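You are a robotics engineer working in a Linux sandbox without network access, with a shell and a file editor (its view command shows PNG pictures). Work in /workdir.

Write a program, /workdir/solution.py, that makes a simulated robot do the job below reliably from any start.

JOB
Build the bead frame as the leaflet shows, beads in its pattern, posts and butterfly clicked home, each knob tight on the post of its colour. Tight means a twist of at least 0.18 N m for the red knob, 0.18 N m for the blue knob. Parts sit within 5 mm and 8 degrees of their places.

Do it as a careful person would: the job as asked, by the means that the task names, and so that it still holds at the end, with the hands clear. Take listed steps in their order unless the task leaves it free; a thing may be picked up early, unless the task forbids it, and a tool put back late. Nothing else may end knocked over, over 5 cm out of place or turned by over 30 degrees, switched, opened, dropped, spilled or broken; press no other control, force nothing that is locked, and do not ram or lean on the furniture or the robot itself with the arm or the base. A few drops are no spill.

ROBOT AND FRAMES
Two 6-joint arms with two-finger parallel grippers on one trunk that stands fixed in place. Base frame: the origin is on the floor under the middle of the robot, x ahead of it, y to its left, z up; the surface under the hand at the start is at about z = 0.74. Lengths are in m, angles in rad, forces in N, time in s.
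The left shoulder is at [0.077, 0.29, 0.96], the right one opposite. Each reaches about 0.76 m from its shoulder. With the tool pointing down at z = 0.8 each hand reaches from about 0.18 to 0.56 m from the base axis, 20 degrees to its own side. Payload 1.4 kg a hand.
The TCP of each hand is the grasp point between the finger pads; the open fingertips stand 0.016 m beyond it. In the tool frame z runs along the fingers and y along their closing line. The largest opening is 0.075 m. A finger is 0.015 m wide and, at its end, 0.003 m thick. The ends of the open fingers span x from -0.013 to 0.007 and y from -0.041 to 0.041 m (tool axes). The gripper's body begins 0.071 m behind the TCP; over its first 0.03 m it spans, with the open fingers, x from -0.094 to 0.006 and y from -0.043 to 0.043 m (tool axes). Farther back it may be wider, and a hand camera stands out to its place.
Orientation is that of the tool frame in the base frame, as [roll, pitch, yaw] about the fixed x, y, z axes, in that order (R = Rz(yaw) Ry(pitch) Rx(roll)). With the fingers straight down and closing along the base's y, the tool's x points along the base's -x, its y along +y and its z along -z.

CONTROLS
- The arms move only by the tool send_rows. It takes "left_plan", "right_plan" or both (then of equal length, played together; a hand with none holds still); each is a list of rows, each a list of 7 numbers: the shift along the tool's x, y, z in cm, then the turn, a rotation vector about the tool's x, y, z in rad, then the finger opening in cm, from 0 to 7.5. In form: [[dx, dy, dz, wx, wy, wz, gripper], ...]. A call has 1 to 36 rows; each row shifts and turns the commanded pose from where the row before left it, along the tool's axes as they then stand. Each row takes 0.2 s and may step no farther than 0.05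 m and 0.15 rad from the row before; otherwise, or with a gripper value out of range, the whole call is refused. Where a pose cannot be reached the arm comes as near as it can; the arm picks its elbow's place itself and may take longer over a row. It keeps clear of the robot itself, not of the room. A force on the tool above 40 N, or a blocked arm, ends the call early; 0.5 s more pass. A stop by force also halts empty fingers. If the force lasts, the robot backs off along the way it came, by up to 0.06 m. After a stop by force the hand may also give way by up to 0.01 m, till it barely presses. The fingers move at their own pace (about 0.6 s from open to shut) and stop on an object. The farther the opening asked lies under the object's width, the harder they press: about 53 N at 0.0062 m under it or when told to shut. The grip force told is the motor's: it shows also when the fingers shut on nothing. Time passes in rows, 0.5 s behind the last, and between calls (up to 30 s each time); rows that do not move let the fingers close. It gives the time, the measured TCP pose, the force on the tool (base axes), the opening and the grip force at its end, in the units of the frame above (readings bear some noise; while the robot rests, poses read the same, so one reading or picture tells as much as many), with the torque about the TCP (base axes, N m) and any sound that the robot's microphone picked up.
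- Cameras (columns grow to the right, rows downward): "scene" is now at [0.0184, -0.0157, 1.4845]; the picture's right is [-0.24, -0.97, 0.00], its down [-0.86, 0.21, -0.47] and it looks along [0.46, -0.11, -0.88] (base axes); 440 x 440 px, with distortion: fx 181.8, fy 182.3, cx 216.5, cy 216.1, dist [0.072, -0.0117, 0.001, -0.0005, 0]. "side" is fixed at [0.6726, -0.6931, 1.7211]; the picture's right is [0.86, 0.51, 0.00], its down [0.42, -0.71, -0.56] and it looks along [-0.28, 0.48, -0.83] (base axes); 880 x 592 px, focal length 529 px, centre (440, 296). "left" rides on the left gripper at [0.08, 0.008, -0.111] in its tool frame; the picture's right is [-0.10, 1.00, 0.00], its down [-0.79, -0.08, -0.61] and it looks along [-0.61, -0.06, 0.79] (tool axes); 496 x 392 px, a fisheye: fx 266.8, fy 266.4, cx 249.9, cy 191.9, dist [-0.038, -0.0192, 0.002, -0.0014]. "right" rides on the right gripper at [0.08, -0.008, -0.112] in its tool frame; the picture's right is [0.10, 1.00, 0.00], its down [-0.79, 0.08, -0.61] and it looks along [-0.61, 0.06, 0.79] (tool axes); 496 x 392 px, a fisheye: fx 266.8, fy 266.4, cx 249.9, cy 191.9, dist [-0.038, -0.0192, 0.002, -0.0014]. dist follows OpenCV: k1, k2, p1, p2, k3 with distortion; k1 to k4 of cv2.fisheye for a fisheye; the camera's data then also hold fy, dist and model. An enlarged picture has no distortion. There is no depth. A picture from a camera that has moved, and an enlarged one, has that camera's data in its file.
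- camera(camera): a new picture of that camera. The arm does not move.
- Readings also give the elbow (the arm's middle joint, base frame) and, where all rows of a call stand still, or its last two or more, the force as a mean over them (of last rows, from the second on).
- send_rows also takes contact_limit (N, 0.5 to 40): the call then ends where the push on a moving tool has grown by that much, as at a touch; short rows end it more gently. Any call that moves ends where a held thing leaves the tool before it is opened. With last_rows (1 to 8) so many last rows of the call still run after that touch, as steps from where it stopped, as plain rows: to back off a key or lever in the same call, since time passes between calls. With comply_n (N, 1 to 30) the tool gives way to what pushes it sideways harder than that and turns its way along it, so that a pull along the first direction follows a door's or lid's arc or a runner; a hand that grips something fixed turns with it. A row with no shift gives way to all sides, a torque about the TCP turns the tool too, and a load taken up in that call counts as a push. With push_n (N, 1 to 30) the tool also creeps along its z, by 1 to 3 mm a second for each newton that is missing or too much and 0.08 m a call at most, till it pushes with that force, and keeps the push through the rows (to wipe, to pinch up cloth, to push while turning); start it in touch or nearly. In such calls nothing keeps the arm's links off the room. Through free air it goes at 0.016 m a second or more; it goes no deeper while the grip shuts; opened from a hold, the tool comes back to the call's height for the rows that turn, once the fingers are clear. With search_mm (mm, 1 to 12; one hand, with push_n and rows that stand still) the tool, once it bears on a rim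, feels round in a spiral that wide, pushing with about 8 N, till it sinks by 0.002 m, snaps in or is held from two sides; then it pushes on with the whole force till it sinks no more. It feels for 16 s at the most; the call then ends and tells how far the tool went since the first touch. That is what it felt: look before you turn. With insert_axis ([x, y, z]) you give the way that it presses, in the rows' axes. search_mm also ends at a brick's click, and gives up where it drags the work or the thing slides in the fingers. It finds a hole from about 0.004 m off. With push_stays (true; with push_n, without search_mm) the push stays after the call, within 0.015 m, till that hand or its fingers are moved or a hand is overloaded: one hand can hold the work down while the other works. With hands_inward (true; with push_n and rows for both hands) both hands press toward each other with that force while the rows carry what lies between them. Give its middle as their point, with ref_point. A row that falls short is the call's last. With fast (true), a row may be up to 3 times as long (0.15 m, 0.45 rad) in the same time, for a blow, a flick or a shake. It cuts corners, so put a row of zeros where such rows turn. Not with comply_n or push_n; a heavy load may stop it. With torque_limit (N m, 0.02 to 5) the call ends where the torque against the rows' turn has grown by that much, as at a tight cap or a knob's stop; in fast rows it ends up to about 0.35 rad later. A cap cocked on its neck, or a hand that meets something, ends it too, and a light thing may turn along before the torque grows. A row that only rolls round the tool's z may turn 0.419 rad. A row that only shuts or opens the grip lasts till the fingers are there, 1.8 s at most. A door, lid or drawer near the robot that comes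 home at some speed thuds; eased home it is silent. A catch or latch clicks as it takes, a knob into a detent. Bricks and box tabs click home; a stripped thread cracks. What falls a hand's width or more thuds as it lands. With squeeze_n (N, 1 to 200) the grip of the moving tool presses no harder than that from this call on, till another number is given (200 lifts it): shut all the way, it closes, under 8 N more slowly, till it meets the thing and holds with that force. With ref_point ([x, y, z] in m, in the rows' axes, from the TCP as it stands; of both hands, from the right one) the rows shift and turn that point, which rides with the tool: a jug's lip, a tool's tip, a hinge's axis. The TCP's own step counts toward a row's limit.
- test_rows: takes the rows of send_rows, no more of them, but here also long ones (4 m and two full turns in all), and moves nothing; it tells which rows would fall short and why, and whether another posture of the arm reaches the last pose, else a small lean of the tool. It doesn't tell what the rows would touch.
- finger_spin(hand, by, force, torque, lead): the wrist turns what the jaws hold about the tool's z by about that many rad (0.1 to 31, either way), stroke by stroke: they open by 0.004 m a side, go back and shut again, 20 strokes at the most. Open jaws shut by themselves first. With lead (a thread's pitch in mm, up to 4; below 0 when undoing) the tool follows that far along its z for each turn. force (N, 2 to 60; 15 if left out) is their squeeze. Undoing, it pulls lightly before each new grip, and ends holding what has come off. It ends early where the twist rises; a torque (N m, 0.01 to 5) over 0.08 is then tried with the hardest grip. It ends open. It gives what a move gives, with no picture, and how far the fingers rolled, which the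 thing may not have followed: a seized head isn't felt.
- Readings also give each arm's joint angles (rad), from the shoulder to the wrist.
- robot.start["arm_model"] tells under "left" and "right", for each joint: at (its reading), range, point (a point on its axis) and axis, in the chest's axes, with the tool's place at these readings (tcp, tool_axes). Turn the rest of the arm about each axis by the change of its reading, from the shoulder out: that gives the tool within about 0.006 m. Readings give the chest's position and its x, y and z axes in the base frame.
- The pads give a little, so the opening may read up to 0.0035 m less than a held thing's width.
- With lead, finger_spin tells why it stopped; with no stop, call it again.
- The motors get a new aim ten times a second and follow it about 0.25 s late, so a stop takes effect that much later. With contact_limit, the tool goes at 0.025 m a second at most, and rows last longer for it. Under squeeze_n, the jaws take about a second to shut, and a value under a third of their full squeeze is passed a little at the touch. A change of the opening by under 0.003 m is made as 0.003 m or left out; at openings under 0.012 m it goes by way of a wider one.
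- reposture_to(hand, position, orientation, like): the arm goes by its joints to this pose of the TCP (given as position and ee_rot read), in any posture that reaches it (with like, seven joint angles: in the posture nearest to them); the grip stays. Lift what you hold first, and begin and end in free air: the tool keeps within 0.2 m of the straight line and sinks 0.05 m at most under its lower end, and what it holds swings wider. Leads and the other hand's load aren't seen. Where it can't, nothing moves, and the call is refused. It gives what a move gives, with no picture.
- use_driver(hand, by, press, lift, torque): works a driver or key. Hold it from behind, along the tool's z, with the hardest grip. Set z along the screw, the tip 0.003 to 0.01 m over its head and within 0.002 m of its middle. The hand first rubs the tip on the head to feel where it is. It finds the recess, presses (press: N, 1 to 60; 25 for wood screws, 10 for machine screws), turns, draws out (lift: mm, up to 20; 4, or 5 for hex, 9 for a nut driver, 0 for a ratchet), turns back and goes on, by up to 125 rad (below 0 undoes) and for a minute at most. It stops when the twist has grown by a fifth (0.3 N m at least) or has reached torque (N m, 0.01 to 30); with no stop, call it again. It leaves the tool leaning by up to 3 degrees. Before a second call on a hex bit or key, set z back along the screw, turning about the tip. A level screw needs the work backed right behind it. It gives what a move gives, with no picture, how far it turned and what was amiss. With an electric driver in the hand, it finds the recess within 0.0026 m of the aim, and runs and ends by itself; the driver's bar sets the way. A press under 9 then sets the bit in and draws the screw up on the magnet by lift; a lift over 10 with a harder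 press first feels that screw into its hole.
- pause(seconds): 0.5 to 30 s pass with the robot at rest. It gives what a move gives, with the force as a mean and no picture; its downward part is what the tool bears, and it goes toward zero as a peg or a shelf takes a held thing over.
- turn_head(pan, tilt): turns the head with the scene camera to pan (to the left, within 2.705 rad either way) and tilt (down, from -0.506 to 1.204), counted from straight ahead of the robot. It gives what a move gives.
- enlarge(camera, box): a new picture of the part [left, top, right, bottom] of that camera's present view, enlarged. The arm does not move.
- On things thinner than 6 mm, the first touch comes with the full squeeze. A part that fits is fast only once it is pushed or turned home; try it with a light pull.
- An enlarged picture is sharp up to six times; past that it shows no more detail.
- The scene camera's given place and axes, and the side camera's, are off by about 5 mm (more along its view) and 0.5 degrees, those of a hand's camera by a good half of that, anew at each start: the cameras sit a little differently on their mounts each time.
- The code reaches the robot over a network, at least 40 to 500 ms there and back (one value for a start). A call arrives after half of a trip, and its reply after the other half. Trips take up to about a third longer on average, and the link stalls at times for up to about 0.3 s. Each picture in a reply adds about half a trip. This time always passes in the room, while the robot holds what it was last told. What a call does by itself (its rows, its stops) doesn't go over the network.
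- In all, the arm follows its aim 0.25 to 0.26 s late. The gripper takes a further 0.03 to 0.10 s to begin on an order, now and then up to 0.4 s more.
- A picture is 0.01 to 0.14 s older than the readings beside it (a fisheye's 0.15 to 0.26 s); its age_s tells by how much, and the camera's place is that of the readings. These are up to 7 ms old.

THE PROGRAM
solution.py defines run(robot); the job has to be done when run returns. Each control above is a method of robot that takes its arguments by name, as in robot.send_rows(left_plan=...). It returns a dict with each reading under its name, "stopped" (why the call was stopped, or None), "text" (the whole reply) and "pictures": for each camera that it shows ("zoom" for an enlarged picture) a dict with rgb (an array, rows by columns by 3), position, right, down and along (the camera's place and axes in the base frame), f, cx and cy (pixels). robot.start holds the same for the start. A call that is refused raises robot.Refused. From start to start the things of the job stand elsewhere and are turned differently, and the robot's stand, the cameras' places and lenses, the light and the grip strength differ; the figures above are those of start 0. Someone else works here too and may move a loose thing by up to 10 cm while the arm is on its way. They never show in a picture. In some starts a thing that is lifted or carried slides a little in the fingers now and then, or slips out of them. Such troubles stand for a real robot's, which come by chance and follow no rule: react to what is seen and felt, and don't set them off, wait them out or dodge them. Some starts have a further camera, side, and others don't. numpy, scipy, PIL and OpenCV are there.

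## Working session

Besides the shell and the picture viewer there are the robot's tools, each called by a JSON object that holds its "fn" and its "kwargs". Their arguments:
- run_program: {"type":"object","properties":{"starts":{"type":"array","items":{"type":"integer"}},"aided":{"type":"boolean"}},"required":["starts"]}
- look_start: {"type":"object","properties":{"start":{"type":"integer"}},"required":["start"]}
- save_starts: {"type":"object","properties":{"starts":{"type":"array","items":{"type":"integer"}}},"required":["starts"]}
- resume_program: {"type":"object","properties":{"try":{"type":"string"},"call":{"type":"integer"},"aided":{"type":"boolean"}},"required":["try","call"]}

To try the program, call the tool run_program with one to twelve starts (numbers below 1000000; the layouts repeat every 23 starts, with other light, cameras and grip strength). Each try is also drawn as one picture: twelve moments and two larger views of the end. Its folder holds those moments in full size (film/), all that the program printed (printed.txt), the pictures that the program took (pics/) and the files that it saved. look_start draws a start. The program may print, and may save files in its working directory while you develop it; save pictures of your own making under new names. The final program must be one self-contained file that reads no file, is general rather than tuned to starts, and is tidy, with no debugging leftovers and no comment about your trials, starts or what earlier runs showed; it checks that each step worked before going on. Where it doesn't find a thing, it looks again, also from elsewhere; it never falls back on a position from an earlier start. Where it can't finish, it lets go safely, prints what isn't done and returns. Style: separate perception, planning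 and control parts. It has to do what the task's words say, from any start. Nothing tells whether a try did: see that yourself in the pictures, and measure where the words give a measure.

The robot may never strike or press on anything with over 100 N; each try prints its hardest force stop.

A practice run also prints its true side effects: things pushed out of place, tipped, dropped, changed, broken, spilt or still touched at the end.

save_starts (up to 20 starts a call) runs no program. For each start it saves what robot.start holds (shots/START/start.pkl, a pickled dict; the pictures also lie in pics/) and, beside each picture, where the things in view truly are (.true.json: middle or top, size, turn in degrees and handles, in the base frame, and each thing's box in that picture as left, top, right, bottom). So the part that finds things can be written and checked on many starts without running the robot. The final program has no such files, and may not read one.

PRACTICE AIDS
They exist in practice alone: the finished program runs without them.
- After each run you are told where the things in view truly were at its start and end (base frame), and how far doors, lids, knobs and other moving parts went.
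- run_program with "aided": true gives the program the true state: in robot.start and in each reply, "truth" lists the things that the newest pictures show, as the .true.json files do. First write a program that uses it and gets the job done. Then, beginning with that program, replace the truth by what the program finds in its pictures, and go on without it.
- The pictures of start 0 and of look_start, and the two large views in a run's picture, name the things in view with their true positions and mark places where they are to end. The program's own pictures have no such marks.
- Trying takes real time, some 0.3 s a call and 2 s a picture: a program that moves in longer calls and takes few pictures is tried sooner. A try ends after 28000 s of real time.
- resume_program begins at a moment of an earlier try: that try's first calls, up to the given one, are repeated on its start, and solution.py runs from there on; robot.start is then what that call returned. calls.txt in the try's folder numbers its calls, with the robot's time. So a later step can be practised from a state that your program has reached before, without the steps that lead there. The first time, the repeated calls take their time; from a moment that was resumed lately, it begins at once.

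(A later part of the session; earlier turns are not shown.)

```bash
cd /workdir && cat src/a_geometry.py src/b_parts.py src/c_robot.py
```

```text
"""Builds the bead frame with a two-armed robot.

The file has these parts: geometry, the shapes of the parts, the model of the robot,
perception, planning, control, and the job itself.
"""
import functools
import itertools

import cv2
import numpy as np
from scipy.optimize import least_squares
from scipy.sparse.csgraph import dijkstra
from scipy.spatial import ConvexHull
from scipy.spatial.transform import Rotation

# ======================================================================================
# Geometry. A pose is a 4 x 4 matrix; lengths are in metres and angles in radians.
# ======================================================================================

TABLE = 0.74
X, Y, Z = np.eye(3)
DEG = np.pi / 180


def frame(position=(0, 0, 0), axes=np.eye(3)):
    pose = np.eye(4)
    pose[:3, :3] = axes
    pose[:3, 3] = position
    return pose


def shift(x=0.0, y=0.0, z=0.0):
    return frame((x, y, z))


def turn(vector):
    return frame(axes=cv2.Rodrigues(np.asarray(vector, float))[0])


def flat(x, y, yaw, z=TABLE):
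    """An upright pose."""
    return shift(x, y, z) @ turn(Z * yaw)


def inverse(pose):
    return frame(-pose[:3, :3].T @ pose[:3, 3], pose[:3, :3].T)


def apply(pose, points):
    return points @ np.swapaxes(pose[..., :3, :3], -1, -2) + (
        pose[:3, 3] if pose.ndim == 2 else pose[..., None, :3, 3])


def rotation_vector(axes):
    return Rotation.from_matrix(axes).as_rotvec()


def nudged(pose, step):
    """The pose shifted by step[:3] and turned about its origin by step[3:], in outer axes."""
    return frame(pose[:3, 3] + step[:3], turn(step[3:])[:3, :3] @ pose[:3, :3])


def difference(pose, origin):
    """The step that nudges origin to pose."""
    return np.r_[pose[:3, 3] - origin[:3, 3], rotation_vector(pose[:3, :3] @ origin[:3, :3].T)]


def gap(a, b):
    """The distance and the angle between two poses."""
    step = difference(a, b)
    return np.linalg.norm(step[:3]), np.linalg.norm(step[3:])


def between(a, b, count):
    """Evenly spaced poses after a, ending at b."""
    step = difference(b, a)
    return np.array([nudged(a, step * (i + 1) / count) for i in range(count)])


def unit(vector):
    return vector / np.linalg.norm(vector, axis=-1, keepdims=True)


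def heading(pose):
    return np.arctan2(pose[1, 0], pose[0, 0])


def lean(pose):
    return np.arccos(np.clip(pose[2, 2], -1, 1))


FACETS = unit(np.array([d for d in itertools.product((1, 0, -1), repeat=3) if d > (0, 0, 0)], float))


class Solid:
    """A convex body: exact corners for outlines, and 26 bounding planes for distances and rays."""

    def __init__(self, corners, colour=None):
        self.corners = np.asarray(corners, float)
        self.colour = colour
        reach = self.corners @ FACETS.T
        self.low, self.high = reach.min(0), reach.max(0)
        self.bounds = np.array(list(itertools.product(*zip(self.corners.min(0), self.corners.max(0)))))

    def distance(self, points):
        reach = points @ FACETS.T
        return np.maximum(reach - self.high, self.low - reach).max(-1)

    def hides(self, eye, points, grow):
        start, run = FACETS @ eye, (points - eye) @ FACETS.T + 1e-12
        a, b = (self.low - grow - start) / run, (self.high + grow - start) / run
        enter, leave = np.minimum(a, b).max(1), np.maximum(a, b).min(1)
        return (enter < leave) & (enter < 1) & (leave > 0)


def block(centre, size, colour=None, rounding=0.0):
    signs = np.array(list(itertools.product((-1, 1), repeat=3)))
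    bulge = rounding * FACETS[(FACETS >= 0).all(1)] if rounding else np.zeros((1, 3))
    return Solid(np.vstack([centre + s * (np.array(size) / 2 - rounding + bulge) for s in signs]), colour)


def turned(profile, colour=None, centre=(0, 0, 0), sides=40):
    """A body of revolution about z; the profile lists (radius, height)."""
    angles = np.arange(sides) * 2 * np.pi / sides
    rings = [np.c_[r * np.cos(angles), r * np.sin(angles), np.full(sides, z)] for r, z in profile]
    return Solid(np.vstack(rings) + centre, colour)


def skin(solids, spacing):
    """Points on the surface of the solids, about one for each cell of the given size."""
    points = [solid.corners for solid in solids]
    for solid in solids:
        for triangle in solid.corners[ConvexHull(solid.corners).simplices]:
            n = int(1.5 * np.linalg.norm(triangle - np.roll(triangle, 1, 0), axis=1).max() / spacing) + 1
            i, j = np.triu_indices(n + 1)
            points.append(np.c_[i, j - i, n - j] / n @ triangle)
    points = np.vstack(points)
    return points[np.unique(np.round(points / spacing), axis=0, return_index=True)[1]]
# ======================================================================================
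# The parts. Each has its origin at the middle of its foot, z up, x along its length.
# ======================================================================================

ROD_PLACES = (-0.064, 0.0, 0.064)       # along the base, from its red end
POST_PLACES = {"red": -0.135, "blue": 0.135}
BASE_TOP, BEAD_HEIGHT, ROD_LENGTH, ROD_DEPTH = 0.044, 0.035, 0.162, 0.023
TENON, POST_TOP, STUD_TOP, RAIL_HEIGHT, KNOB_HEIGHT, PEG = 0.022, 0.149, 0.189, 0.028, 0.021, 0.014
STAND_TOP = 0.030
STAND_DEPTH = {"rod": 0.024, "red post": TENON, "blue post": TENON, "butterfly": PEG}
BEAD_COLOURS = {"ball": "red", "cube": "yellow", "drum": "green"}


class Shape:
    """What is known about one kind of part.

    holes: (centre, outward axis, radius) of the dark openings.
    pinches: (point, closing axis, width, cost) of the ways to hold it.
    order: how many equal places it has in a full turn about z; two_ended: alike upside down.
    rests: the turns under which it lies still on the table.
    marks: flat dark openings whose outlines show in close-ups.
    """

    def __init__(self, solids, holes=(), pinches=(), order=1, two_ended=False, rests=((0, 0, 0),), marks=()):
        self.solids, self.holes, self.pinches, self.order = solids, holes, pinches, order
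        self.details = solids + list(marks)
        self.corners = np.vstack([solid.corners for solid in solids])
        self.centre = (self.corners.min(0) + self.corners.max(0)) / 2
        self.radius = np.linalg.norm(self.corners - self.centre, axis=1).max()
        self.skin = skin(solids, 0.008) if pinches else None
        flips = [np.eye(4)] + [shift(z=2 * self.centre[2]) @ turn(X * np.pi)] * two_ended
        self.twins = np.array([flip @ turn(Z * 2 * np.pi * i / order) for flip in flips for i in range(order)])
        self.rests = []
        for vector in rests:
            pose = turn(np.array(vector) * DEG) @ frame(-self.centre)
            self.rests.append(shift(z=-apply(pose, self.corners)[:, 2].min()) @ pose)


def across(count, height, width, cost=0.0):
    """Pinches through the z axis, evenly spread over a half turn."""
    return [(Z * height, np.array([np.cos(a), np.sin(a), 0]), width, cost) for a in np.arange(count) * np.pi / count]


def along_bar(places, height, width):
    return [(np.array([x, 0, height]), Y, width, 12 * abs(x)) for x in places]


def bead_shape(solid, width, order):
    bore = [(Z * BEAD_HEIGHT, Z, 0.0065), (Z * 0, -Z, 0.0065)]
    pinches = across(min(order // 2, 12), BEAD_HEIGHT / 2, width) + across(min(order // 2, 12), 0.025, width, 1.0)
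    pinches += [(np.array([0, 0, BEAD_HEIGHT / 2]), Z, BEAD_HEIGHT, 3.0)]
    return Shape([solid], bore, pinches, order, True, [(0, 0, 0), (0, 90, 0)])


def post_shape(colour):
    solids = [block(Z * (TENON + POST_TOP) / 2, (0.026, 0.026, POST_TOP - TENON), colour, 0.003),
              block(Z * TENON / 2, (0.018, 0.018, TENON)),
              turned([(0.004, POST_TOP), (0.004, STUD_TOP)], sides=12)]
    pinches = across(2, 0.136, 0.026) + across(2, 0.120, 0.026, 0.3) + across(2, 0.095, 0.026, 0.6)
    return Shape(solids, (), pinches, 4, rests=[(0, 90, 0)])


def knob_shape(colour):
    heights = (0.0076, KNOB_HEIGHT)
    angles = np.linspace(-13, 13, 5) * DEG
    lobe = (0.0166 + 0.0011 * np.cos(8 * angles)) * np.exp(1j * angles)
    lobes = [Solid([(p.real, p.imag, z) for p in np.r_[lobe, -lobe] * 1j ** (i / 2) for z in heights], colour)
             for i in range(4)]
    solids = [turned([(0.0158, z) for z in heights], colour)] + lobes + [turned([(0.009, 0), (0.009, 0.0076)], sides=12)]
    return Shape(solids, [(Z * 0, -Z, 0.004)], across(12, 0.015, 0.034), 8, rests=[(0, 0, 0), (180, 0, 0), (0, 90, 0)])


def butterfly_shape():
    def wing(middle, long, short, slope, side):
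        angles = np.arange(20) * np.pi / 10
        rim = middle + (long * np.cos(angles) + 1j * short * np.sin(angles)) * np.exp(1j * slope * DEG)
        return Solid([(side * p.real, y, PEG + p.imag) for p in rim for y in (-0.0054, 0.0054)], "purple")

    ovals = [(0.0193 + 0.0373j, 0.0148, 0.0104, 43), (0.0136 + 0.0149j, 0.0131, 0.0112, -52)]
    solids = [wing(*oval, side) for oval in ovals for side in (-1, 1)]
    solids += [block(Z * (PEG + 0.0195), (0.010, 0.015, 0.039), None, 0.003), block(Z * PEG / 2, (0.014, 0.008, PEG))]
    pinches = [(Z * (PEG + 0.028), Y, 0.015, 0.0), (Z * (PEG + 0.040), X, 0.064, 1.0)]
    return Shape(solids, (), pinches, 2, rests=[(90, 0, 0)])


def make_shapes():
    ball = [(np.sqrt(0.0215 ** 2 - z * z), z + BEAD_HEIGHT / 2) for z in 0.0215 * np.sin(np.linspace(-0.951, 0.951, 13))]
    drum = [(0.019, 0), (0.021, 0.002), (0.021, 0.033), (0.019, BEAD_HEIGHT)]
    rod = [(0.004, 0), (0.005, 0.001), (0.005, ROD_LENGTH - 0.001), (0.004, ROD_LENGTH)]
    feet = [block((x, 0, 0.006), (0.048, 0.15, 0.012), colour, 0.0035) for colour, x in POST_PLACES.items()]
    rail_holes = [(np.array([x, 0, RAIL_HEIGHT]), Z, 0.004) for x in (-0.135, 0, 0.135)]
    rail_marks = [turned([(0.0045, RAIL_HEIGHT)], "dark", X * x, 20) for x in POST_PLACES.values()]
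    rail_marks += [block(Z * RAIL_HEIGHT, (0.0145, 0.0085, 0), "dark")]
    shapes = {
        "base": Shape([block(Z * 0.028, (0.34, 0.05, 0.032), "wood", 0.002)] + feet,
                      pinches=along_bar((0, -0.03, 0.03, -0.06, 0.06), 0.033, 0.05)),
        "stand": Shape([block(Z * STAND_TOP / 2, (0.21, 0.06, STAND_TOP), "wood")],
                       pinches=along_bar((0, -0.03, 0.03), 0.021, 0.06), order=2),
        "rail": Shape([block(Z * RAIL_HEIGHT / 2, (0.316, 0.04, RAIL_HEIGHT), "wood")], rail_holes,
                      along_bar((0, -0.03, 0.03, -0.06, 0.06), 0.019, 0.04), 2,
                      rests=[(0, 0, 0), (90, 0, 0), (180, 0, 0)], marks=rail_marks),
        "rod": Shape([turned(rod, "wood", sides=24)], (),
                     [pinch for z, cost in ((0.112, 0), (0.081, 0.3), (0.05, 0)) for pinch in across(12, z, 0.010, cost)],
                     24, True, [(0, 90, 0)]),
        "ball": bead_shape(turned(ball, "red"), 0.043, 24),
        "drum": bead_shape(turned(drum, "green"), 0.042, 24),
        "cube": bead_shape(block(Z * BEAD_HEIGHT / 2, (BEAD_HEIGHT,) * 3, "yellow", 0.003), BEAD_HEIGHT, 4),
        "butterfly": butterfly_shape(),
    }
    for colour in POST_PLACES:
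        shapes[colour + " post"] = post_shape(colour)
        shapes[colour + " knob"] = knob_shape(colour)
    return shapes


SHAPES = make_shapes()
KIT = {"base": 1, "rail": 1, "stand": 2, "red post": 1, "blue post": 1, "butterfly": 1, "rod": 3,
       "cube": 3, "drum": 3, "ball": 3, "red knob": 1, "blue knob": 1}

SHEET = (0.420, 0.297)                   # the leaflet leans back on a prop; x points into it
SHEET_POSE = shift(z=0.005) @ turn(Y * 30 * DEG)
SHAPES["leaflet"] = Shape([Solid([(x, y * SHEET[0] / 2, z) for x, z in ((0, 0), (0, 0.005), (0.149, 0.263), (0.19, 0))
                                  for y in (-1, 1)])])


class Thing:
    """A part on the table, in a hand, or built in (then seat is its pose on the base)."""

    def __init__(self, kind, pose):
        self.kind, self.shape, self.pose, self.seat = kind, SHAPES[kind], pose, None
        self.merit = 1.0

    @property
    def centre(self):
        return apply(self.pose, self.shape.centre)

    def bodies(self):
        return [(self.pose, solid) for solid in self.shape.solids]


def bodies_of(things):
    return [body for thing in things for body in thing.bodies()]
# ======================================================================================
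# The model of the robot.
# ======================================================================================

SIDES = {"left": -1, "right": 1}
DOWN = np.diag([-1.0, 1.0, -1.0])
UPPER_ARM, FOREARM, WRIST_DROP = 0.264, np.array([0.245, 0, 0.06]), 0.074
WRIST_TO_TCP = np.array([0.044, 0, 0.1663])
JOINT_RANGE = np.array([[-1.7, 1.7], [-0.6, 2.059], [0.30, 2.6], [-1.536, 1.536], [0.035, 3.107], [-2.059, 2.059]])
PARKED = np.array([-1.6, -0.1, 1.75, 1.4, 1.57, 0.0])
HOME = np.array([0.0, 0.26, 1.64, 1.24, 1.57, 0.0])
WIDEST = 0.075
CAMERA_PLACE = np.array([0.08, 0, -0.111])


def shoulder(hand):
    return np.array([0.06, -0.3 * SIDES[hand], 0.96])


def spins(axis, angles):
    """Rotation matrices about the x, y or z axis (0, 1, 2) for an array of angles."""
    i, j = (axis + 1) % 3, (axis + 2) % 3
    axes = np.zeros(np.shape(angles) + (3, 3))
    axes[..., axis, axis] = 1
    axes[..., i, i] = axes[..., j, j] = np.cos(angles)
    axes[..., j, i] = np.sin(angles)
    axes[..., i, j] = -np.sin(angles)
    return axes


def forward(hand, joints):
    """Tool poses for joint angles, and the places of the shoulder, elbow, forearm's end, wrist and wrist motor."""
    side, q = SIDES[hand], np.moveaxis(np.asarray(joints, float), -1, 0)
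    plane = spins(2, side * q[0])
    root = shoulder(hand) + 0.02 * plane[..., 0]
    elbow = root + UPPER_ARM * (plane @ spins(1, q[1]))[..., 2]
    end = elbow + plane @ spins(1, q[1] + q[2] - np.pi / 2) @ FOREARM
    link = plane @ spins(1, q[1] + q[2] + q[3] - np.pi)
    wrist = end - WRIST_DROP * link[..., 2]
    tool = np.zeros(q.shape[1:] + (4, 4))
    tool[..., :3, :3] = link @ spins(0, side * (np.pi / 2 - q[4])) @ spins(2, -side * q[5]) @ DOWN
    tool[..., :3, 3] = wrist + tool[..., :3, :3] @ WRIST_TO_TCP
    tool[..., 3, 3] = 1
    return tool, (root, elbow, end, wrist, wrist + 0.065 * link[..., 0])


def solve_joints(hand, tools):
    """Joint angles for tool poses; out of reach, the elbow comes out straight and so out of range."""
    side = SIDES[hand]
    wrist = tools[..., :3, 3] - tools[..., :3, :3] @ WRIST_TO_TCP - shoulder(hand)
    azimuth = np.arctan2(wrist[..., 1], wrist[..., 0])
    m = spins(2, -azimuth) @ tools[..., :3, :3] @ DOWN
    pitch = np.arctan2(m[..., 0, 2], m[..., 2, 2])
    roll = -np.arcsin(np.clip(m[..., 1, 2], -1, 1))
    yaw = np.arctan2(m[..., 1, 0], m[..., 1, 1])
    out = np.hypot(wrist[..., 0], wrist[..., 1]) - 0.02 + WRIST_DROP * np.sin(pitch)
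    up = wrist[..., 2] + WRIST_DROP * np.cos(pitch)
    length = np.linalg.norm(FOREARM)
    bend = np.arccos(np.clip((out ** 2 + up ** 2 - UPPER_ARM ** 2 - length ** 2) / (2 * UPPER_ARM * length), -1, 1))
    lift = np.arctan2(out, up) - np.arctan2(length * np.sin(bend), UPPER_ARM + length * np.cos(bend))
    elbow = bend + np.arctan2(FOREARM[2], FOREARM[0])
    return np.stack([side * azimuth, lift, elbow, pitch + np.pi - lift - elbow, np.pi / 2 - side * roll, -side * yaw], -1)


def gravity_torques(hand, joints):
    """Rough torques of the arm's own weight about the three pitch joints, which bend under them."""
    tool, (root, elbow, end, wrist, _) = forward(hand, joints)
    outward = spins(2, SIDES[hand] * np.asarray(joints)[..., 0])[..., 0]
    masses = [(1.2, (root + elbow) / 2), (1.0, (elbow + end) / 2), (0.45, (end + wrist) / 2),
              (1.05, wrist + 0.05 * tool[..., :3, 2])]
    return np.stack([sum(9.81 * mass * ((place - pivot) * outward).sum(-1) for mass, place in masses[i:])
                     for i, pivot in enumerate((root, elbow, end))], -1)


class ArmModel:
    """The true arm, and how it differs from its readings.

    The errors are the joints' offsets and bending, the camera's mount, and the shift and tilt of the
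    arm's root. The shift counts from the place that makes the readings right in the home posture.
    """

    EXPECTED = np.r_[np.zeros(6), 0.0015, 0.0025, 0.006, np.zeros(11)]
    DOUBT = np.r_[0.01, 0.015, 0.015, 0.045, 0.03, 0.045, 0.001, 0.0015, 0.003,
                  [0.0025] * 3, [0.004] * 3, [0.002] * 3, 0.01, 0.01]

    def __init__(self, hand, mount):
        self.hand, self.given_mount = hand, mount
        self.set_errors(self.EXPECTED)

    def set_errors(self, errors):
        self.errors, self.mount = errors, nudged(self.given_mount, errors[9:15])
        tilt = frame(shoulder(self.hand)) @ turn(np.r_[errors[18:], 0]) @ frame(-shoulder(self.hand))
        drift = tilt @ forward(self.hand, self.true_joints(HOME))[0] - forward(self.hand, HOME)[0]
        self.root = frame(errors[15:18] - drift[:3, 3]) @ tilt

    def true_joints(self, read):
        joints = read + self.errors[:6]
        joints[..., 1:4] += self.errors[6:9] * gravity_torques(self.hand, read)
        return joints

    def reading(self, joints):
        """The tool poses that are read in these true postures."""
        guess = joints - self.errors[:6]
        return forward(self.hand, guess + joints - self.true_joints(guess))[0]

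    def tool(self, joints):
        return self.root @ forward(self.hand, joints)[0]

    def solve(self, tools):
        return solve_joints(self.hand, inverse(self.root) @ tools)

    def slack(self, joints):
        """How far the nearest joint is from the end of its range, truly or by its reading."""
        low, high = JOINT_RANGE.T + (np.maximum(self.errors[:6], 0), np.minimum(self.errors[:6], 0))
        return np.minimum(joints - low, high - joints).min(-1)

    def reach(self, points):
        """The level distance of points from the shoulder."""
        return np.linalg.norm(np.asarray(points)[..., :2] - apply(self.root, shoulder(self.hand))[:2], axis=-1)


FINGER = [(0.006, 0.016, 0.003), (-0.008, 0.016, 0.003), (0.006, -0.008, 0.006), (-0.028, -0.008, 0.006),
          (0.006, -0.035, 0.017), (-0.050, -0.035, 0.017), (0.006, -0.052, 0.029), (-0.075, -0.052, 0.029),
          (0.006, -0.066, 0.029), (-0.094, -0.066, 0.029), (-0.094, -0.060, 0.029)]      # x, z, thickness
PALM = [block((-0.044, 0, -0.076), (0.100, 0.090, 0.028)),
        turned([(0.031, -0.17), (0.031, -0.09)], centre=(-0.044, 0, 0), sides=12)]


def gripper_solids(opening):
    """The fingers, the palm and the motor in the tool frame."""
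    fingers = []
    for side in (-1, 1):
        for part in (FINGER[:4], FINGER[2:]):
            fingers.append(Solid([(x, side * (opening / 2 + y), z) for x, z, thickness in part for y in (0, thickness)]))
    return fingers + PALM


def camera_solids(hand):
    """The hand's camera and its bracket in the tool frame."""
    y = -0.008 * SIDES[hand]
    return [block((0.03, y / 2, -0.115), (0.09, 0.014, 0.010)), block((0.086, y, -0.116), (0.028, 0.024, 0.028))]


def trunk_bodies(hand):
    """The platform, the head's pole and this arm's own root."""
    solids = [block((0.03, 0, 0.86), (0.24, 0.85, 0.07)), block((-0.02, 0, 1.2), (0.08, 0.08, 0.7)),
              block(shoulder(hand), (0.10, 0.10, 0.14))]
    return [(np.eye(4), solid) for solid in solids]
```

```bash
cd /workdir && cat src/d_vision.py
```

```text
# ======================================================================================
# Perception: colours, and fitting the outlines of known shapes to pictures.
# ======================================================================================

TINTS = {"red": (0, 16, 0.11, 2), "wood": (27, 10, 0.045, 0.33), "yellow": (45, 10.5, 0.16, 2),
         "green": (138, 28, 0.075, 2), "blue": (222, 22, 0.08, 2), "purple": (282, 34, 0.06, 2)}
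GREY_PATCH = {"scene": np.s_[300:, 100:340], "left": np.s_[270:380, 150:350], "right": np.s_[270:380, 150:350]}
WIDEST_RAY = 52 * DEG
GLARE = 195


def chroma(rgb):
    r, g, b = np.moveaxis(rgb, -1, 0)
    total = r + g + b + 10
    return (r - (g + b) / 2) / total, 0.866 * (g - b) / total


def tint(rgb, colour):
    """How surely white-balanced pixels have the named colour, from 0 to 1."""
    hue, width, palest, deepest = TINTS[colour]
    x, y = chroma(rgb)
    off = np.abs((np.degrees(np.arctan2(y, x)) - hue + 180) % 360 - 180)
    depth = np.hypot(x, y)
    inside = np.minimum((width - off) / 6, np.minimum(depth - palest, deepest - depth) / 0.04)
    return np.clip(inside + 0.5, 0, 1)


def white_balance(name, picture):
    """Channel gains that make the robot's own body grey."""
    pixels = picture["rgb"][GREY_PATCH[name]].reshape(-1, 3).astype(np.float32)
    pixels = pixels[(pixels.min(1) > 15) & (pixels.max(1) < 235)]
    return 1 / np.median(pixels / pixels.mean(1, keepdims=True), axis=0)


def given_pose(picture):
    axes = np.c_[picture["right"], picture["down"], picture["along"]]
    return frame(picture["position"], Rotation.from_matrix(axes).as_matrix())


def lens_pixels(picture, points):
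    """Where points, in the camera's axes, lie in its full picture."""
    x, y, z = points.T
    radius, k = np.hypot(x, y) + 1e-9, picture["dist"]
    if picture["model"] == "fisheye":
        t = np.minimum(np.arctan2(radius, z), 1.2)
        bent = t * (1 + k[0] * t ** 2 + k[1] * t ** 4 + k[2] * t ** 6 + k[3] * t ** 8)
    else:
        t = np.minimum(radius / np.maximum(z, 1e-3), 1.8)
        bent = t * (1 + k[0] * t ** 2 + k[1] * t ** 4 + k[4] * t ** 6)
    return np.c_[picture["f"] * x * bent / radius + picture["cx"], picture["fy"] * y * bent / radius + picture["cy"]]


class View:
    """A white-balanced picture without distortion. blinds are the robot's bodies that may be in it."""

    def __init__(self, rgb, focal, middle, pose, blinds=(), valid=None):
        self.rgb = cv2.GaussianBlur(rgb.astype(np.float32), (0, 0), 0.7)
        self.focal, self.middle, self.pose, self.blinds = focal, np.array(middle, float), pose, list(blinds)
        self.size = np.array(rgb.shape[1::-1])
        if valid is None:
            columns, rows = np.meshgrid(*(np.arange(n) - m for n, m in zip(self.size, self.middle)))
            valid = np.hypot(columns, rows) < focal * np.tan(WIDEST_RAY) if self.blinds else np.ones(rgb.shape[:2])
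        self.valid = cv2.erode(valid.astype(np.uint8), np.ones((7, 7)), borderValue=0).astype(np.float32)
        self.tints, self.reading = {}, None

    @property
    def eye(self):
        return self.pose[:3, 3]

    @property
    def lens(self):
        return np.array([[self.focal, 0, self.middle[0]], [0, self.focal, self.middle[1]], [0, 0, 1]])

    def local(self, points):
        return (points - self.eye) @ self.pose[:3, :3]

    def pixels(self, points):
        local = self.local(points)
        return local[..., :2] / np.maximum(local[..., 2:], 0.005) * self.focal + self.middle

    def tint(self, colour):
        if colour not in self.tints:
            self.tints[colour] = tint(self.rgb, colour)
        return self.tints[colour]

    def silhouette(self, pose, solid):
        return cv2.convexHull(self.pixels(apply(pose, solid.corners)).astype(np.float32))[:, 0]

    def slopes(self, points, origin):
        """The derivatives of the points' pixels by a nudge about the origin: points x 2 x 6."""
        local = self.local(points)
        rows = (np.eye(3)[:2] - local[:, :2, None] / local[:, None, 2:] * Z) * self.focal / local[:, None, 2:]
        rows = rows @ self.pose[:3, :3].T
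        return np.concatenate([rows, np.cross((points - origin)[:, None], rows)], -1)

    def near(self, bodies, points, pad):
        """Those of the bodies that overlap the points in this picture."""
        pixels = self.pixels(points)
        low, high = pixels.min(0) - pad, pixels.max(0) + pad
        boxes = [self.pixels(apply(pose, solid.bounds)) for pose, solid in bodies]
        return [body for body, box in zip(bodies, boxes) if (box.max(0) > low).all() and (box.min(0) < high).all()]


def sample(image, pixels):
    pixels = np.atleast_2d(pixels).astype(np.float32)
    if pixels.size == 0:
        return np.zeros(pixels.shape[:-1] + image.shape[2:], np.float32)
    grid = pixels if pixels.ndim == 3 else pixels[None]
    values = cv2.remap(image, grid[..., 0], grid[..., 1], cv2.INTER_LINEAR)
    return values if pixels.ndim == 3 else values[0]


def hidden(eye, points, bodies, grow=0.0):
    covered = np.zeros(len(points), bool)
    for pose, solid in bodies:
        back = inverse(pose)
        covered |= solid.hides(apply(back, eye), apply(back, points), grow)
    return covered


def stitch(views, axes, focal, middle, size):
    """Joins views from one place into a single view with the given axes and lens."""
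    joined = View(np.zeros((8, 8, 3)), focal, middle, frame(views[0].eye, axes))
    rgb, best = np.zeros(size[::-1] + (3,), np.float32), np.zeros(size[::-1], np.float32)
    for view in views:
        warp = joined.lens @ axes.T @ view.pose[:3, :3] @ np.linalg.inv(view.lens)
        inset = cv2.distanceTransform(view.valid.astype(np.uint8), cv2.DIST_L1, 3)
        tile, weight = cv2.warpPerspective(view.rgb, warp, size), cv2.warpPerspective(inset, warp, size)
        shared = (weight > 1) & (best > 1)
        if shared.sum() > 200:
            tile *= np.median(rgb[shared].sum(1) / (tile[shared].sum(1) + 1))
        better = weight > best
        rgb[better], best[better] = tile[better], weight[better]
    return View(rgb, focal, middle, joined.pose, views[0].blinds, best > 1)


def spread(pose, shifts, turns, axes=np.eye(3), pivot=None):
    """The nudges of one standard deviation, as columns: along and about the axes through the pivot."""
    arm = np.zeros(3) if pivot is None else pose[:3, 3] - pivot
    return np.block([[axes * shifts, np.cross(axes.T, arm).T * turns], [np.zeros((3, 3)), axes * turns]])


def outline(view, bodies, others):
    """Visible points on the outlines of the coloured bodies: places, pixels, outward normals, colours."""
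    found = []
    for pose, solid in bodies:
        corners = apply(pose, solid.corners)
        depth = view.local(corners)[:, 2]
        if solid.colour is None or depth.min() < 0.01:
            continue
        pixels = view.pixels(corners)
        ring = cv2.convexHull(pixels.astype(np.float32), returnPoints=False)[:, 0]
        a, b = ring, np.roll(ring, -1)
        sides = pixels[b] - pixels[a]
        ends = np.cumsum(np.linalg.norm(sides, axis=1))
        places = np.linspace(0, ends[-1], int(np.clip(ends[-1] / 5, 40, 400)), endpoint=False) + 0.5
        i = np.minimum(np.searchsorted(ends, places), len(ring) - 1)
        t = 1 - (ends[i] - places) / np.linalg.norm(sides[i], axis=1)
        t = (t * depth[a[i]] / (t * depth[a[i]] + (1 - t) * depth[b[i]]))[:, None]
        points = corners[a[i]] * (1 - t) + corners[b[i]] * t
        own = [body for body in bodies if body[1] is not solid or body[0] is not pose]
        alike = [body for body in own + others if body[1].colour == solid.colour]
        clear = sample(view.valid, view.pixels(points)) > 0.99
        nearer = points + unit(view.eye - points) * 0.002 * (solid.colour == "dark")
        clear &= ~hidden(view.eye, nearer, own, 0.0003) & ~hidden(view.eye, points, others, 0.001)
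        clear &= ~hidden(view.eye, view.eye + 4 * (points - view.eye), alike, 0.001)
        normals = unit(np.c_[sides[i, 1], -sides[i, 0]])
        found.append((points[clear], normals[clear], np.full(clear.sum(), solid.colour)))
    if not found:
        return np.zeros((0, 3)), np.zeros((0, 2)), np.zeros((0, 2)), np.zeros(0, str)
    points, normals, colours = (np.concatenate(column) for column in zip(*found))
    return points, view.pixels(points), normals, colours


def nearest_edges(view, pixels, normals, colours, reach):
    """How far along each normal the colour ends at an edge (nan where there is none), and where glare spoils it."""
    span = int(2 * reach) + 1
    steps = np.arange(-span - 3, span + 4.0)
    strips = sample(view.rgb, pixels[:, None] + normals[:, None] * steps[:, None])
    light = strips.mean(2)
    inside = np.clip(2 - 2.7 * light / (light.max(1, keepdims=True) + 1), 0, 1)
    for colour in set(colours) - {"dark"}:
        inside[colours == colour] = tint(strips[colours == colour], colour)
    contrast = np.linalg.norm(strips[:, 2:] - strips[:, :-2], axis=2)[:, 1:-1]
    merit = np.minimum(contrast[:, 1:-1], 40) * np.clip(inside[:, :-6] - inside[:, 6:], 0, 1)
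    steps, row = steps[3:-3], np.arange(len(pixels))
    j = np.argmax(merit * np.exp(-(steps / (2 * reach)) ** 2), 1)
    good = merit[row, j] > 4
    for _ in range(2):
        j = np.clip(j + np.argmax(contrast[row[:, None], j[:, None] + np.arange(3)], 1) - 1, 0, len(steps) - 1)
    before, peak, after = contrast[row[:, None], j[:, None] + np.arange(3)].T
    offsets = steps[j] + np.clip(0.5 * (before - after) / np.minimum(before - 2 * peak + after, -1e-3), -1, 1)
    light = light[row[:, None], j[:, None] + np.array([0, 3, 5, 6])]
    glare = (light[:, 1:].max(1) > np.maximum(GLARE, 1.15 * light[:, 0])) & (colours != "dark")
    return np.where(good & ~glare, offsets, np.nan), glare


class Fit:
    """A fitted pose. support is the share of the visible outline that lies on edges."""

    def __init__(self, pose, support, seen, information):
        self.pose, self.support, self.seen, self.information = pose, support, seen, information


def fit_outline(views, solids, pose, doubt, others=(), reach=6.0, start=None):
    """Refines the pose of solids that is known to within doubt (see spread), from their edges in the views.

    One more unknown for each view lets the whole outline swell or shrink a little, as blur and shading make it.
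    """
    prior, pose = pose, pose if start is None else start
    amount = np.r_[np.linalg.lstsq(doubt, difference(pose, prior), rcond=None)[0], np.zeros(len(views))]
    corners = apply(pose, np.vstack([solid.bounds for solid in solids]))
    blockers = [view.near(list(others) + view.blinds, corners, 3 * reach) for view in views]
    for reach in [reach * 0.6 ** i for i in range(12) if reach * 0.6 ** i > 1.6] + [1.5, 1.2]:
        rows, seen = [np.zeros((0, len(amount) + 3))], 0
        for k, view in enumerate(views):
            points, pixels, normals, colours = outline(view, [(pose, solid) for solid in solids], blockers[k])
            if len(points) >= 6:
                scale = view.focal / view.local(points)[:, 2].mean()
                swell = np.hypot(0.25, 0.00012 * scale) * np.eye(len(views))[k]
                offsets, glare = nearest_edges(view, pixels + normals * (swell @ amount[6:]), normals, colours, reach)
                slopes = np.einsum("ni,nij->nj", normals, view.slopes(points, pose[:3, 3]))
                found, seen = ~np.isnan(offsets), seen + len(points) - 0.8 * glare.sum()
                constant = np.r_[swell, scale, min(1, 20 / max(found.sum(), 1))]
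                rows.append(np.c_[slopes, np.tile(constant, (len(points), 1)), offsets][found])
        rows = np.vstack(rows)
        if len(rows) < 6:
            return Fit(pose, 0.0, seen, np.zeros((6, 6)))
        slopes, (scales, shares, offsets) = rows[:, :-3], rows[:, -3:].T
        effects, step = np.c_[slopes[:, :6] @ doubt, slopes[:, 6:]], np.zeros(len(amount))
        trust = shares / ((0.25 * reach) ** 2 + (0.0001 * scales) ** 2)
        for i in range(6):
            errors = offsets - effects @ step
            weights = trust / (1 + (errors / (reach * max(0.5, 2 - i / 2) + 0.0001 * scales)) ** 2) ** 2
            normal = effects.T @ (effects * weights[:, None]) + np.eye(len(amount))
            step = np.linalg.solve(normal, effects.T @ (weights * offsets) - amount)
        amount = amount + step
        pose = nudged(prior, doubt @ amount[:6])
    whole = slopes.T @ (slopes * weights[:, None])
    information = whole[:6, :6] - whole[:6, 6:] @ np.linalg.solve(whole[6:, 6:] + np.eye(len(views)), whole[6:, :6])
    support = (np.abs(errors) < 1.0 + 0.0004 * scales).sum() / seen - 0.1 * max(0, np.abs(amount[6:]).max() - 3)
    return Fit(pose, support, seen, information)


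def paint(size, polygon, value, image=None):
    image = np.zeros(tuple(size[::-1]), np.float32) if image is None else image
    return cv2.fillConvexPoly(image, np.round(np.clip(polygon, -9000, 9000) * 8).astype(np.int32), value, cv2.LINE_8, 3)


def rough_match(view, solids, pose, doubt, others=()):
    """The pose, shifted within its doubt to where the colours in the picture suit it best."""
    corners = apply(pose, np.vstack([solid.corners for solid in solids]))
    slopes = view.slopes(corners.mean(0)[None], pose[:3, 3])[0] @ doubt
    scale, cover = 160 / view.size.max(), slopes @ slopes.T
    size = np.ceil(view.size * scale).astype(int)
    pad = int(np.clip(3.5 * np.sqrt(cover.trace()) * scale, 3, 70))
    known = cv2.resize(view.valid, tuple(size), interpolation=cv2.INTER_AREA)
    for body in view.blinds:
        paint(size, view.silhouette(*body) * scale, 0, known)
    masks = {}
    for solid in solids:
        if solid.colour in TINTS:
            masks[solid.colour] = paint(size, view.silhouette(pose, solid) * scale, 1, masks.get(solid.colour))
    whole = np.max(list(masks.values()), axis=0)
    merit = 0
    for colour, mask in masks.items():
        evidence = cv2.resize(view.tint(colour), tuple(size), interpolation=cv2.INTER_AREA) - 0.4
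        for other in others:
            if other[1].colour == colour:
                paint(size, view.silhouette(*other) * scale, 0, evidence)
        rim = cv2.dilate(mask, np.ones((7, 7))) * (1 - whole)
        merit = merit + cv2.matchTemplate(np.pad(evidence * known, pad), mask - rim, cv2.TM_CCORR)
    moves = np.stack(np.meshgrid(*[np.arange(-pad, pad + 1)] * 2), -1) / scale
    oddness = np.einsum("abi,ij,abj->ab", moves, np.linalg.inv(cover + np.eye(2)), moves)
    best = np.unravel_index(np.argmax(merit / max(whole.sum(), 1) - 0.004 * oddness), merit.shape)
    return nudged(pose, doubt @ slopes.T @ np.linalg.solve(cover + np.eye(2), moves[best]))


def locate(view, solids, pose, doubt, others=(), turns=(0,)):
    """The best fit within the doubt: from the pose itself or its rough match, also turned about its z."""
    reach = np.clip(0.003 * view.focal / np.linalg.norm(pose[:3, 3] - view.eye), 6, 16)
    best = None
    for start, angle in itertools.product((rough_match(view, solids, pose, doubt, others), pose), turns):
        fit = fit_outline([view], solids, pose @ turn(Z * angle), doubt, others, reach, start @ turn(Z * angle))
        best = fit if best is None or fit.support > best.support else best
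        if best.support > 0.85:
            break
    return best


def colour_match(view, thing, others=()):
    """The share of the thing's visible face that has its colour, and the share of it that is visible."""
    right = visible = total = 0
    blockers = view.near(list(others) + view.blinds, apply(thing.pose, thing.shape.corners), 2)
    for solid in thing.shape.solids:
        if solid.colour:
            blend = np.random.default_rng(0).dirichlet(np.full(8, 0.6), 300) @ solid.bounds
            points = apply(thing.pose, blend[solid.distance(blend) < -0.001])
            own = [(thing.pose, other) for other in thing.shape.solids if other.colour != solid.colour]
            pixels = view.pixels(points)
            clear = (sample(view.valid, pixels) > 0.99) & ~hidden(view.eye, points, blockers + own, 0.0005)
            size = np.ptp(solid.bounds, axis=0).prod() ** (2 / 3) / len(points)
            right += size * tint(sample(view.rgb, pixels[clear]), solid.colour).sum()
            visible, total = visible + size * clear.sum(), total + size * len(points)
    return right / max(visible, 1e-9), visible / total


def hole_match(view, thing, others=()):
    """From -1 to 1: whether the holes that face the camera show dark; 0 if none can be seen."""
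    votes = []
    ring = np.linspace(0, 2 * np.pi, 10, endpoint=False)
    for centre, axis, radius in thing.shape.holes:
        u = unit(np.cross(axis, (1, 2, 3)))
        circle = np.outer(np.cos(ring), u) + np.outer(np.sin(ring), np.cross(axis, u))
        inner, outer = (apply(thing.pose, centre + circle * r) for r in (0.45 * radius, 1.3 * radius + 0.003))
        facing = unit(view.eye - inner[0]) @ thing.pose[:3, :3] @ axis
        clear = (sample(view.valid, view.pixels(inner)) > 0.99) & ~hidden(view.eye, inner, list(others) + view.blinds)
        if facing > 0.3 and clear.mean() > 0.5:
            dark, light = (np.median(sample(view.rgb, view.pixels(p[clear])).sum(1)) for p in (inner, outer))
            votes.append(np.clip((0.75 - dark / (light + 1)) / 0.2, -1, 1))
    return np.mean(votes) if votes else 0.0


class Calibration:
    """Finds the errors of both arms and of the head camera from their views of the base."""

    HEAD_DOUBT = np.r_[0.005, 0.005, 0.008, [0.009] * 3]

    def __init__(self, models):
        self.models, self.head_error = models, np.zeros(6)
        self.places, self.sightings = [], []

    def new_place(self, pose):
        self.places.append(np.r_[pose[:2, 3], heading(pose)])

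    def camera_pose(self, name, reading):
        """The true pose of a camera; the reading is an arm's joint angles, or the head camera's given pose."""
        if name == "scene":
            return nudged(reading, self.head_error)
        model = self.models[name]
        return model.tool(model.true_joints(reading)) @ model.mount

    def add(self, name, view, fit):
        play = spread(fit.pose, [0.0006] * 3, [0.002] * 3, pivot=view.eye) * (0.3 if name == "scene" else 1)
        noise = np.linalg.inv(fit.information + np.diag([1e3] * 3 + [10] * 3)) + play @ play.T
        weight = np.linalg.inv(np.linalg.cholesky(noise))
        self.sightings.append((name, view.reading, inverse(view.pose) @ fit.pose, weight, len(self.places) - 1))

    def solve(self):
        """Updates the errors, and returns the base's pose at its newest place."""
        size = len(ArmModel.DOUBT)

        def misses(x):
            for i, model in enumerate(self.models.values()):
                model.set_errors(ArmModel.EXPECTED + ArmModel.DOUBT * x[i * size:(i + 1) * size])
            self.head_error = self.HEAD_DOUBT * x[2 * size:2 * size + 6]
            self.places = list(places + 0.03 * x[2 * size + 6:].reshape(-1, 3))
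            errors = np.array([weight @ difference(self.camera_pose(name, reading) @ seen, flat(*self.places[place]))
                               for name, reading, seen, weight, place in self.sightings])
            return np.r_[(errors / (1 + (errors ** 2).sum(1, keepdims=True) / 30) ** 0.25).ravel(), x]

        places = np.array(self.places)
        start = [(model.errors - ArmModel.EXPECTED) / ArmModel.DOUBT for model in self.models.values()]
        start = np.r_[np.concatenate(start), self.head_error / self.HEAD_DOUBT, np.zeros(places.size)]
        misses(least_squares(misses, start, max_nfev=10).x)
        return flat(*self.places[-1])
```

```bash
cd /workdir && cat src/e_survey.py
```

```text
# ======================================================================================
# Perception: finding the table, the leaflet and the parts in a view from above.
# ======================================================================================

CELL = 0.003
MAP_CORNER, MAP_SIZE = np.array([0.09, -1.02]), (280, 560)        # columns run along x, rows along y
LOOKING_DOWN = np.c_[-Y, -X, -Z]


def top_view(views, pixel=0.0012):
    """Joins views into one that looks straight down on the table."""
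    eye = views[0].eye
    far = MAP_CORNER + np.array(MAP_SIZE) * CELL + (0.15, 0.1)
    size = tuple(int(n) for n in ((far - MAP_CORNER + (0, 0.1)) / pixel)[::-1])
    return stitch(views, LOOKING_DOWN, (eye[2] - TABLE) / pixel, ((far - eye[:2]) / pixel)[::-1], size)


def map_points(height):
    x, y = np.meshgrid(*(corner + CELL * np.arange(n) for corner, n in zip(MAP_CORNER, MAP_SIZE)))
    return np.stack([x, y, np.full(x.shape, height)], -1)


def level_map(view, image, height):
    """The image, laid out on the level plane at this height."""
    return sample(image, view.pixels(map_points(height)))


def find_table(view):
    """The lowest and highest x and y of the table top: the stretch of even colour before the robot."""
    x, y = chroma(cv2.blur(level_map(view, view.rgb, TABLE), (3, 3)))
    points = map_points(TABLE)
    middle = (np.abs(points[..., 0] - 0.42) < 0.12) & (np.abs(points[..., 1] + 0.1) < 0.35)
    alike = np.hypot(x - np.median(x[middle]), y - np.median(y[middle])) < 0.022

    def longest(shares, corner):
        gain = np.r_[0, np.cumsum(shares - 0.35)]
        end = np.argmax(gain - np.minimum.accumulate(gain))
        return corner + CELL * np.argmin(gain[:end + 1]), corner + CELL * end

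    across_table = longest(alike[:, middle.any(0)].mean(1), MAP_CORNER[1])
    rows = (points[:, 0, 1] > across_table[0]) & (points[:, 0, 1] < across_table[1])
    return np.array([longest(alike[rows].mean(0), MAP_CORNER[0]), across_table]).T


def rating(view, thing, others, fit):
    """From about 0 to 1: how well the thing at its pose explains the view."""
    colour, visible = colour_match(view, thing, others)
    return fit.support * min(1.0, colour / 0.8) * min(1.0, 0.5 + 1.5 * visible, fit.seen / 12) + 0.15 * (
        hole_match(view, thing, others) - bool(thing.shape.holes)) / 2


def lying_doubt(pose, shape, place, yaw):
    return spread(pose, (place, place, 0.002), (0.01, 0.01, yaw), pivot=apply(pose, shape.centre))


def grounded(pose, guess, shape, eye):
    """A fitted pose, slid along the line of sight to the height of the guess, and with the guess's tilt."""
    centre, height = apply(pose, shape.centre), apply(guess, shape.centre)[2]
    axes = turn(Z * difference(pose, guess)[5])[:3, :3] @ guess[:3, :3]
    return frame(eye + (centre - eye) * (height - eye[2]) / (centre[2] - eye[2]), axes) @ frame(-shape.centre)


def guesses_on_table(view, kind, rests, known, table):
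    """Poses on the table at which the kind's colour fills its footprint and ends around it."""
    shape, guesses = SHAPES[kind], []
    colour = shape.solids[0].colour
    covered = np.max([view.tint(other) for other in TINTS if other != colour], axis=0)
    evidence = np.maximum(view.tint(colour), 0.3 * covered)
    for body in bodies_of(known) + view.blinds:
        paint(view.size, view.silhouette(*body), 0.0 if body[1].colour in (colour, None) else 0.3, evidence)
    places = map_points(TABLE)[..., :2]
    on_table = ((places > table[0] - 0.01) & (places < table[1] + 0.01)).all(-1)
    for rest in rests:
        corners = apply(rest, np.vstack([solid.corners for solid in shape.solids if solid.colour == colour]))
        low, high = corners[:, 2].min(), corners[:, 2].max()
        filled = np.min([level_map(view, evidence, TABLE + low + (high - low) * t) for t in (0.2, 0.5, 0.8)], axis=0)
        half = int(np.linalg.norm(corners[:, :2], axis=1).max() / CELL) + 5
        oblong = np.ptp(corners[:, 0]) > 1.5 * np.ptp(corners[:, 1])
        yaws = np.linspace(0, np.pi, min(2 * half, 60), endpoint=False) if oblong else np.zeros(1)
        merits = []
        for yaw in yaws:
            footprint = cv2.convexHull((apply(turn(Z * yaw), corners)[:, :2] / CELL + half).astype(np.float32))
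            inside = paint(np.full(2, 2 * half + 1), footprint[:, 0], 1)
            rim = cv2.dilate(inside, np.ones((7, 7))) - cv2.dilate(inside, np.ones((3, 3)))
            merits.append(cv2.filter2D(filled, -1, inside / inside.sum() - rim / rim.sum(), borderType=cv2.BORDER_CONSTANT))
        merit = np.max(merits, axis=0) * on_table
        for _ in range(KIT[kind] + 2):
            row, column = np.unravel_index(np.argmax(merit), merit.shape)
            if merit[row, column] < 0.25:
                break
            yaw = yaws[np.argmax([layer[row, column] for layer in merits])]
            if oblong:
                turns = (0, np.pi) if len(shape.twins) < 48 else (0,)
            elif rest[2, 2] ** 2 > 0.5:
                turns = np.arange(3 if shape.order < 24 else 1) * 120 * DEG / shape.order
            else:
                turns = np.arange(0, 180 if len(shape.twins) > shape.order else 360, 30) * DEG
            guesses += [flat(*places[row, column], yaw + extra) @ rest for extra in turns]
            cv2.circle(merit, (int(column), int(row)), max(8, half // 3), 0, -1)
    return guesses


def guesses_in_stands(view, kind, known):
    """Upright poses along the middle of the stands at which the kind's colour shows."""
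    guesses = []
    for stand in (thing for thing in known if thing.kind == "stand"):
        poses = [stand.pose @ shift(x, 0, STAND_TOP - STAND_DEPTH[kind]) for x in np.arange(-0.09, 0.091, 0.005)]
        merits = np.array([colour_match(view, Thing(kind, pose))[0] for pose in poses])
        for _ in range(KIT[kind]):
            best = np.argmax(np.convolve(merits, (0.3, 1, 0.3), "same"))
            if merits[best] > 0.4:
                guesses.append(poses[best])
            merits[max(0, best - 6):best + 7] = 0
    return guesses


def overlaps(thing, others):
    points = apply(thing.pose, thing.shape.skin)
    return any(solid.distance(apply(inverse(pose), points)).min() < -0.007 for pose, solid in bodies_of(others))


def find_kind(view, kind, count, known, table, fallen=False, least=0.5):
    """Up to count things of this kind in the view, other than the known ones; with fallen, in any rest."""
    shape, others, rated = SHAPES[kind], bodies_of(known), []
    rests = [rest for rest in shape.rests if fallen or lean(rest) == 0]
    guesses = [(pose, known) for pose in guesses_on_table(view, kind, rests, known, table)]
    if kind in STAND_DEPTH:
        guesses += [(pose, [thing for thing in known if thing.kind != "stand"]) for pose in guesses_in_stands(view, kind, known)]
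    for pose, apart in guesses:
        fit = fit_outline([view], shape.solids, pose, lying_doubt(pose, shape, 0.005, 0.3), others, 4.0)
        thing = Thing(kind, fit.pose)
        if fit.support > 0.3 and not overlaps(thing, apart):
            thing.merit = rating(view, thing, others, fit) + 0.05 * (lean(pose) == 0)
            thing.pose = grounded(fit.pose, pose, shape, view.eye)
            rated.append(thing)
    found = []
    for thing in sorted(rated, key=lambda thing: -thing.merit):
        if thing.merit > least and len(found) < count and not overlaps(thing, found) and all(
                np.linalg.norm(thing.centre - other.centre) > 0.012 for other in found):
            found.append(thing)
    return found


def still_there(view, thing, others):
    """Whether the view does not speak against a known thing; it is measured anew if it shows well."""
    shape, others = thing.shape, bodies_of(others)
    fit = fit_outline([view], shape.solids, thing.pose, lying_doubt(thing.pose, shape, 0.004, 0.1), others, 5.0)
    colour, visible = colour_match(view, thing, others)
    if rating(view, Thing(thing.kind, fit.pose), others, fit) > 0.55 and visible > 0.5:
        thing.pose = grounded(fit.pose, thing.pose, shape, view.eye)
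        return True
    return visible < 0.15 or colour > 0.6 and (fit.support > 0.45 or fit.seen < 12)


def find_kit(view, known, table, fallen=False):
    """The known things, and as many of the kit's other parts as the view shows."""
    things = list(known)
    for least in (0.35, 0.5):
        for kind, count in KIT.items():
            things = [thing for thing in things if thing in known or thing.kind != kind or thing.merit > 0.8]
            missing = count - sum(thing.kind == kind for thing in things)
            if missing:
                things += find_kind(view, kind, missing, things, table, fallen, least if kind == "stand" else 0.5)
    return things


# Marks that every leaflet has, in millimetres from its upper left corner: (left, top, right, bottom, darkness).
LEAFLET_MARKS = (
    [(13, 6, 90, 24, 0.55), (100, 6, 196, 24, 0.55), (263, 205, 344, 214, 0.35), (268, 243, 405, 263, 0.55),
     (272, 223, 291, 283, 0.75), (381, 223, 401, 283, 0.75), (146, 214, 155, 259, 0.8), (214, 224, 223, 269, 0.8),
     (163, 231, 206, 262, 0.55), (176, 212, 193, 224, 0.6), (47, 236, 69, 253, 0.6)]
    + [(x, y, x + 7, y + 14, 0.6) for x in (10, 111, 212, 313) for y in (31, 118)] + [(10, 205, 17, 219, 0.6)]
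    + [(8, y - 1, 412, y + 1, 0.2) for y in (30, 116, 203, 290)]
    + [(x - 1, 30, x + 1, y, 0.2) for x, y in ((8.5, 290), (109, 290), (210, 203), (311, 203), (411.5, 290))]
    + [(259.5, 203, 261.5, 290, 0.2)])
LEAFLET_BARS = [((15, 71), (102, 86), 11), ((143, 222), (225, 233), 9), ((140, 261), (228, 273), 11),
                ((230, 143), (290, 152), 7)]
# Where the beads are drawn, by layer and rod: in the finished frame, and in the step that adds them.
LEAFLET_BEADS = np.array([[[(168.5, 256.5), (184.5, 259.5), (200.5, 262.0)],
                           [(168.5, 248.0), (184.5, 250.5), (200.5, 253.0)],
                           [(168.5, 239.0), (184.5, 241.0), (200.5, 243.5)]],
                          [[(244.5, 69.0), (260.0, 72.0), (276.0, 74.0)],
                           [(346.0, 61.0), (361.5, 63.0), (377.0, 66.0)],
                           [(43.5, 146.0), (58.0, 147.0), (72.5, 149.0)]]])


def leaflet_template():
    ink = np.zeros((297, 420), np.float32)
    for left, top, right, bottom, darkness in LEAFLET_MARKS:
        ink[int(top):int(bottom), int(left):int(right)] = darkness
    for start, end, thickness in LEAFLET_BARS:
        cv2.line(ink, start, end, 0.7, thickness)
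    return ink


def sheet_picture(view, image, pose, step, margin=0.0):
    """The image on the leaflet's plane, step metres to the pixel, with a margin at either side."""
    corner = (0, SHEET[0] / 2 + margin - step / 2, SHEET[1] - step / 2, 1)
    plane = (inverse(view.pose) @ pose @ SHEET_POSE)[:3] @ np.c_[(0, -step, 0, 0), (0, 0, -step, 0), corner]
    size = round((SHEET[0] + 2 * margin) / step), round(SHEET[1] / step)
    return cv2.warpPerspective(image, view.lens @ plane, size, flags=cv2.INTER_LINEAR | cv2.WARP_INVERSE_MAP)


def ink_of(view, width):
    """How much darker each pixel is than the paper around it."""
    grey = view.rgb.mean(2)
    paper = cv2.morphologyEx(grey, cv2.MORPH_CLOSE, np.ones((width, width)))
    return 1 - (grey + 1) / (paper + 1)


def find_leaflet(view):
    """The leaflet's pose, and how well its print matches there."""
    ink = ink_of(view, int(0.04 * view.focal))
    blurred = cv2.GaussianBlur(ink, (0, 0), 0.002 * view.focal)
    template = cv2.resize(leaflet_template(), (70, 50), interpolation=cv2.INTER_AREA)
    best = (-1, None)
    for yaw, distance in itertools.product(np.arange(-32, 33, 4) * DEG, np.arange(0.45, 0.86, 0.008)):
        pose = turn(Z * yaw) @ flat(distance, 0, 0)
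        strip = sheet_picture(view, blurred, pose, 0.006, 0.6)
        strip[:, ::2] += 0.03                                   # so that blank stretches match nothing
        match = cv2.matchTemplate(strip, template, cv2.TM_CCOEFF_NORMED)[0]
        if match.max() > best[0]:
            best = match.max(), pose @ shift(y=0.6 - 0.006 * np.argmax(match))
    return best[1], best[0]


def read_pattern(view, pose):
    """The kinds of the beads by layer and rod, or None if the print is unclear; also the refined pose."""
    template = cv2.GaussianBlur(leaflet_template(), (0, 0), 1.5)
    ink = cv2.GaussianBlur(ink_of(view, int(0.04 * view.focal)), (0, 0), 0.0012 * view.focal)

    def placed(step):
        return nudged(pose, np.r_[step[:3], 0, 0, step[3] * 4])

    def mismatch(step):
        seen = sheet_picture(view, ink, placed(step), 0.001)
        return np.r_[(seen - template)[::2, ::2].ravel(), 100 * step[2]]

    pose = placed(least_squares(lambda x: mismatch(x - 1), np.ones(4), diff_step=5e-4, max_nfev=15, x_scale=0.01).x - 1)
    sheet = sheet_picture(view, view.rgb, pose, 0.001)
    votes = np.zeros(LEAFLET_BEADS.shape[:3] + (3,))
    for index in np.ndindex(*votes.shape[:3]):
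        u, v = np.round(LEAFLET_BEADS[index]).astype(int)
        around = sheet[v - 25:v + 26, u - 25:u + 26].reshape(-1, 3)
        paper = around[around.sum(1) > np.percentile(around.sum(1), 80)].mean(0) + 1
        x, y = chroma(sheet[v - 2:v + 3, u - 3:u + 4] / paper * 150)
        for k, hue in enumerate(np.array([-3, 42, 135]) * DEG):
            votes[index][k] = np.mean((np.cos(np.arctan2(y, x) - hue) > np.cos((22, 22, 45)[k] * DEG)) * (np.hypot(x, y) > 0.06))
    votes = votes.sum(0)
    kinds = np.array(list(BEAD_COLOURS))[votes.argmax(-1)]
    ranked = np.sort(votes, -1)
    clear = (ranked[..., 2] - ranked[..., 1]).min() > 0.4 and all((kinds == kind).sum() == 3 for kind in BEAD_COLOURS)
    return (kinds.tolist() if clear else None), pose
```

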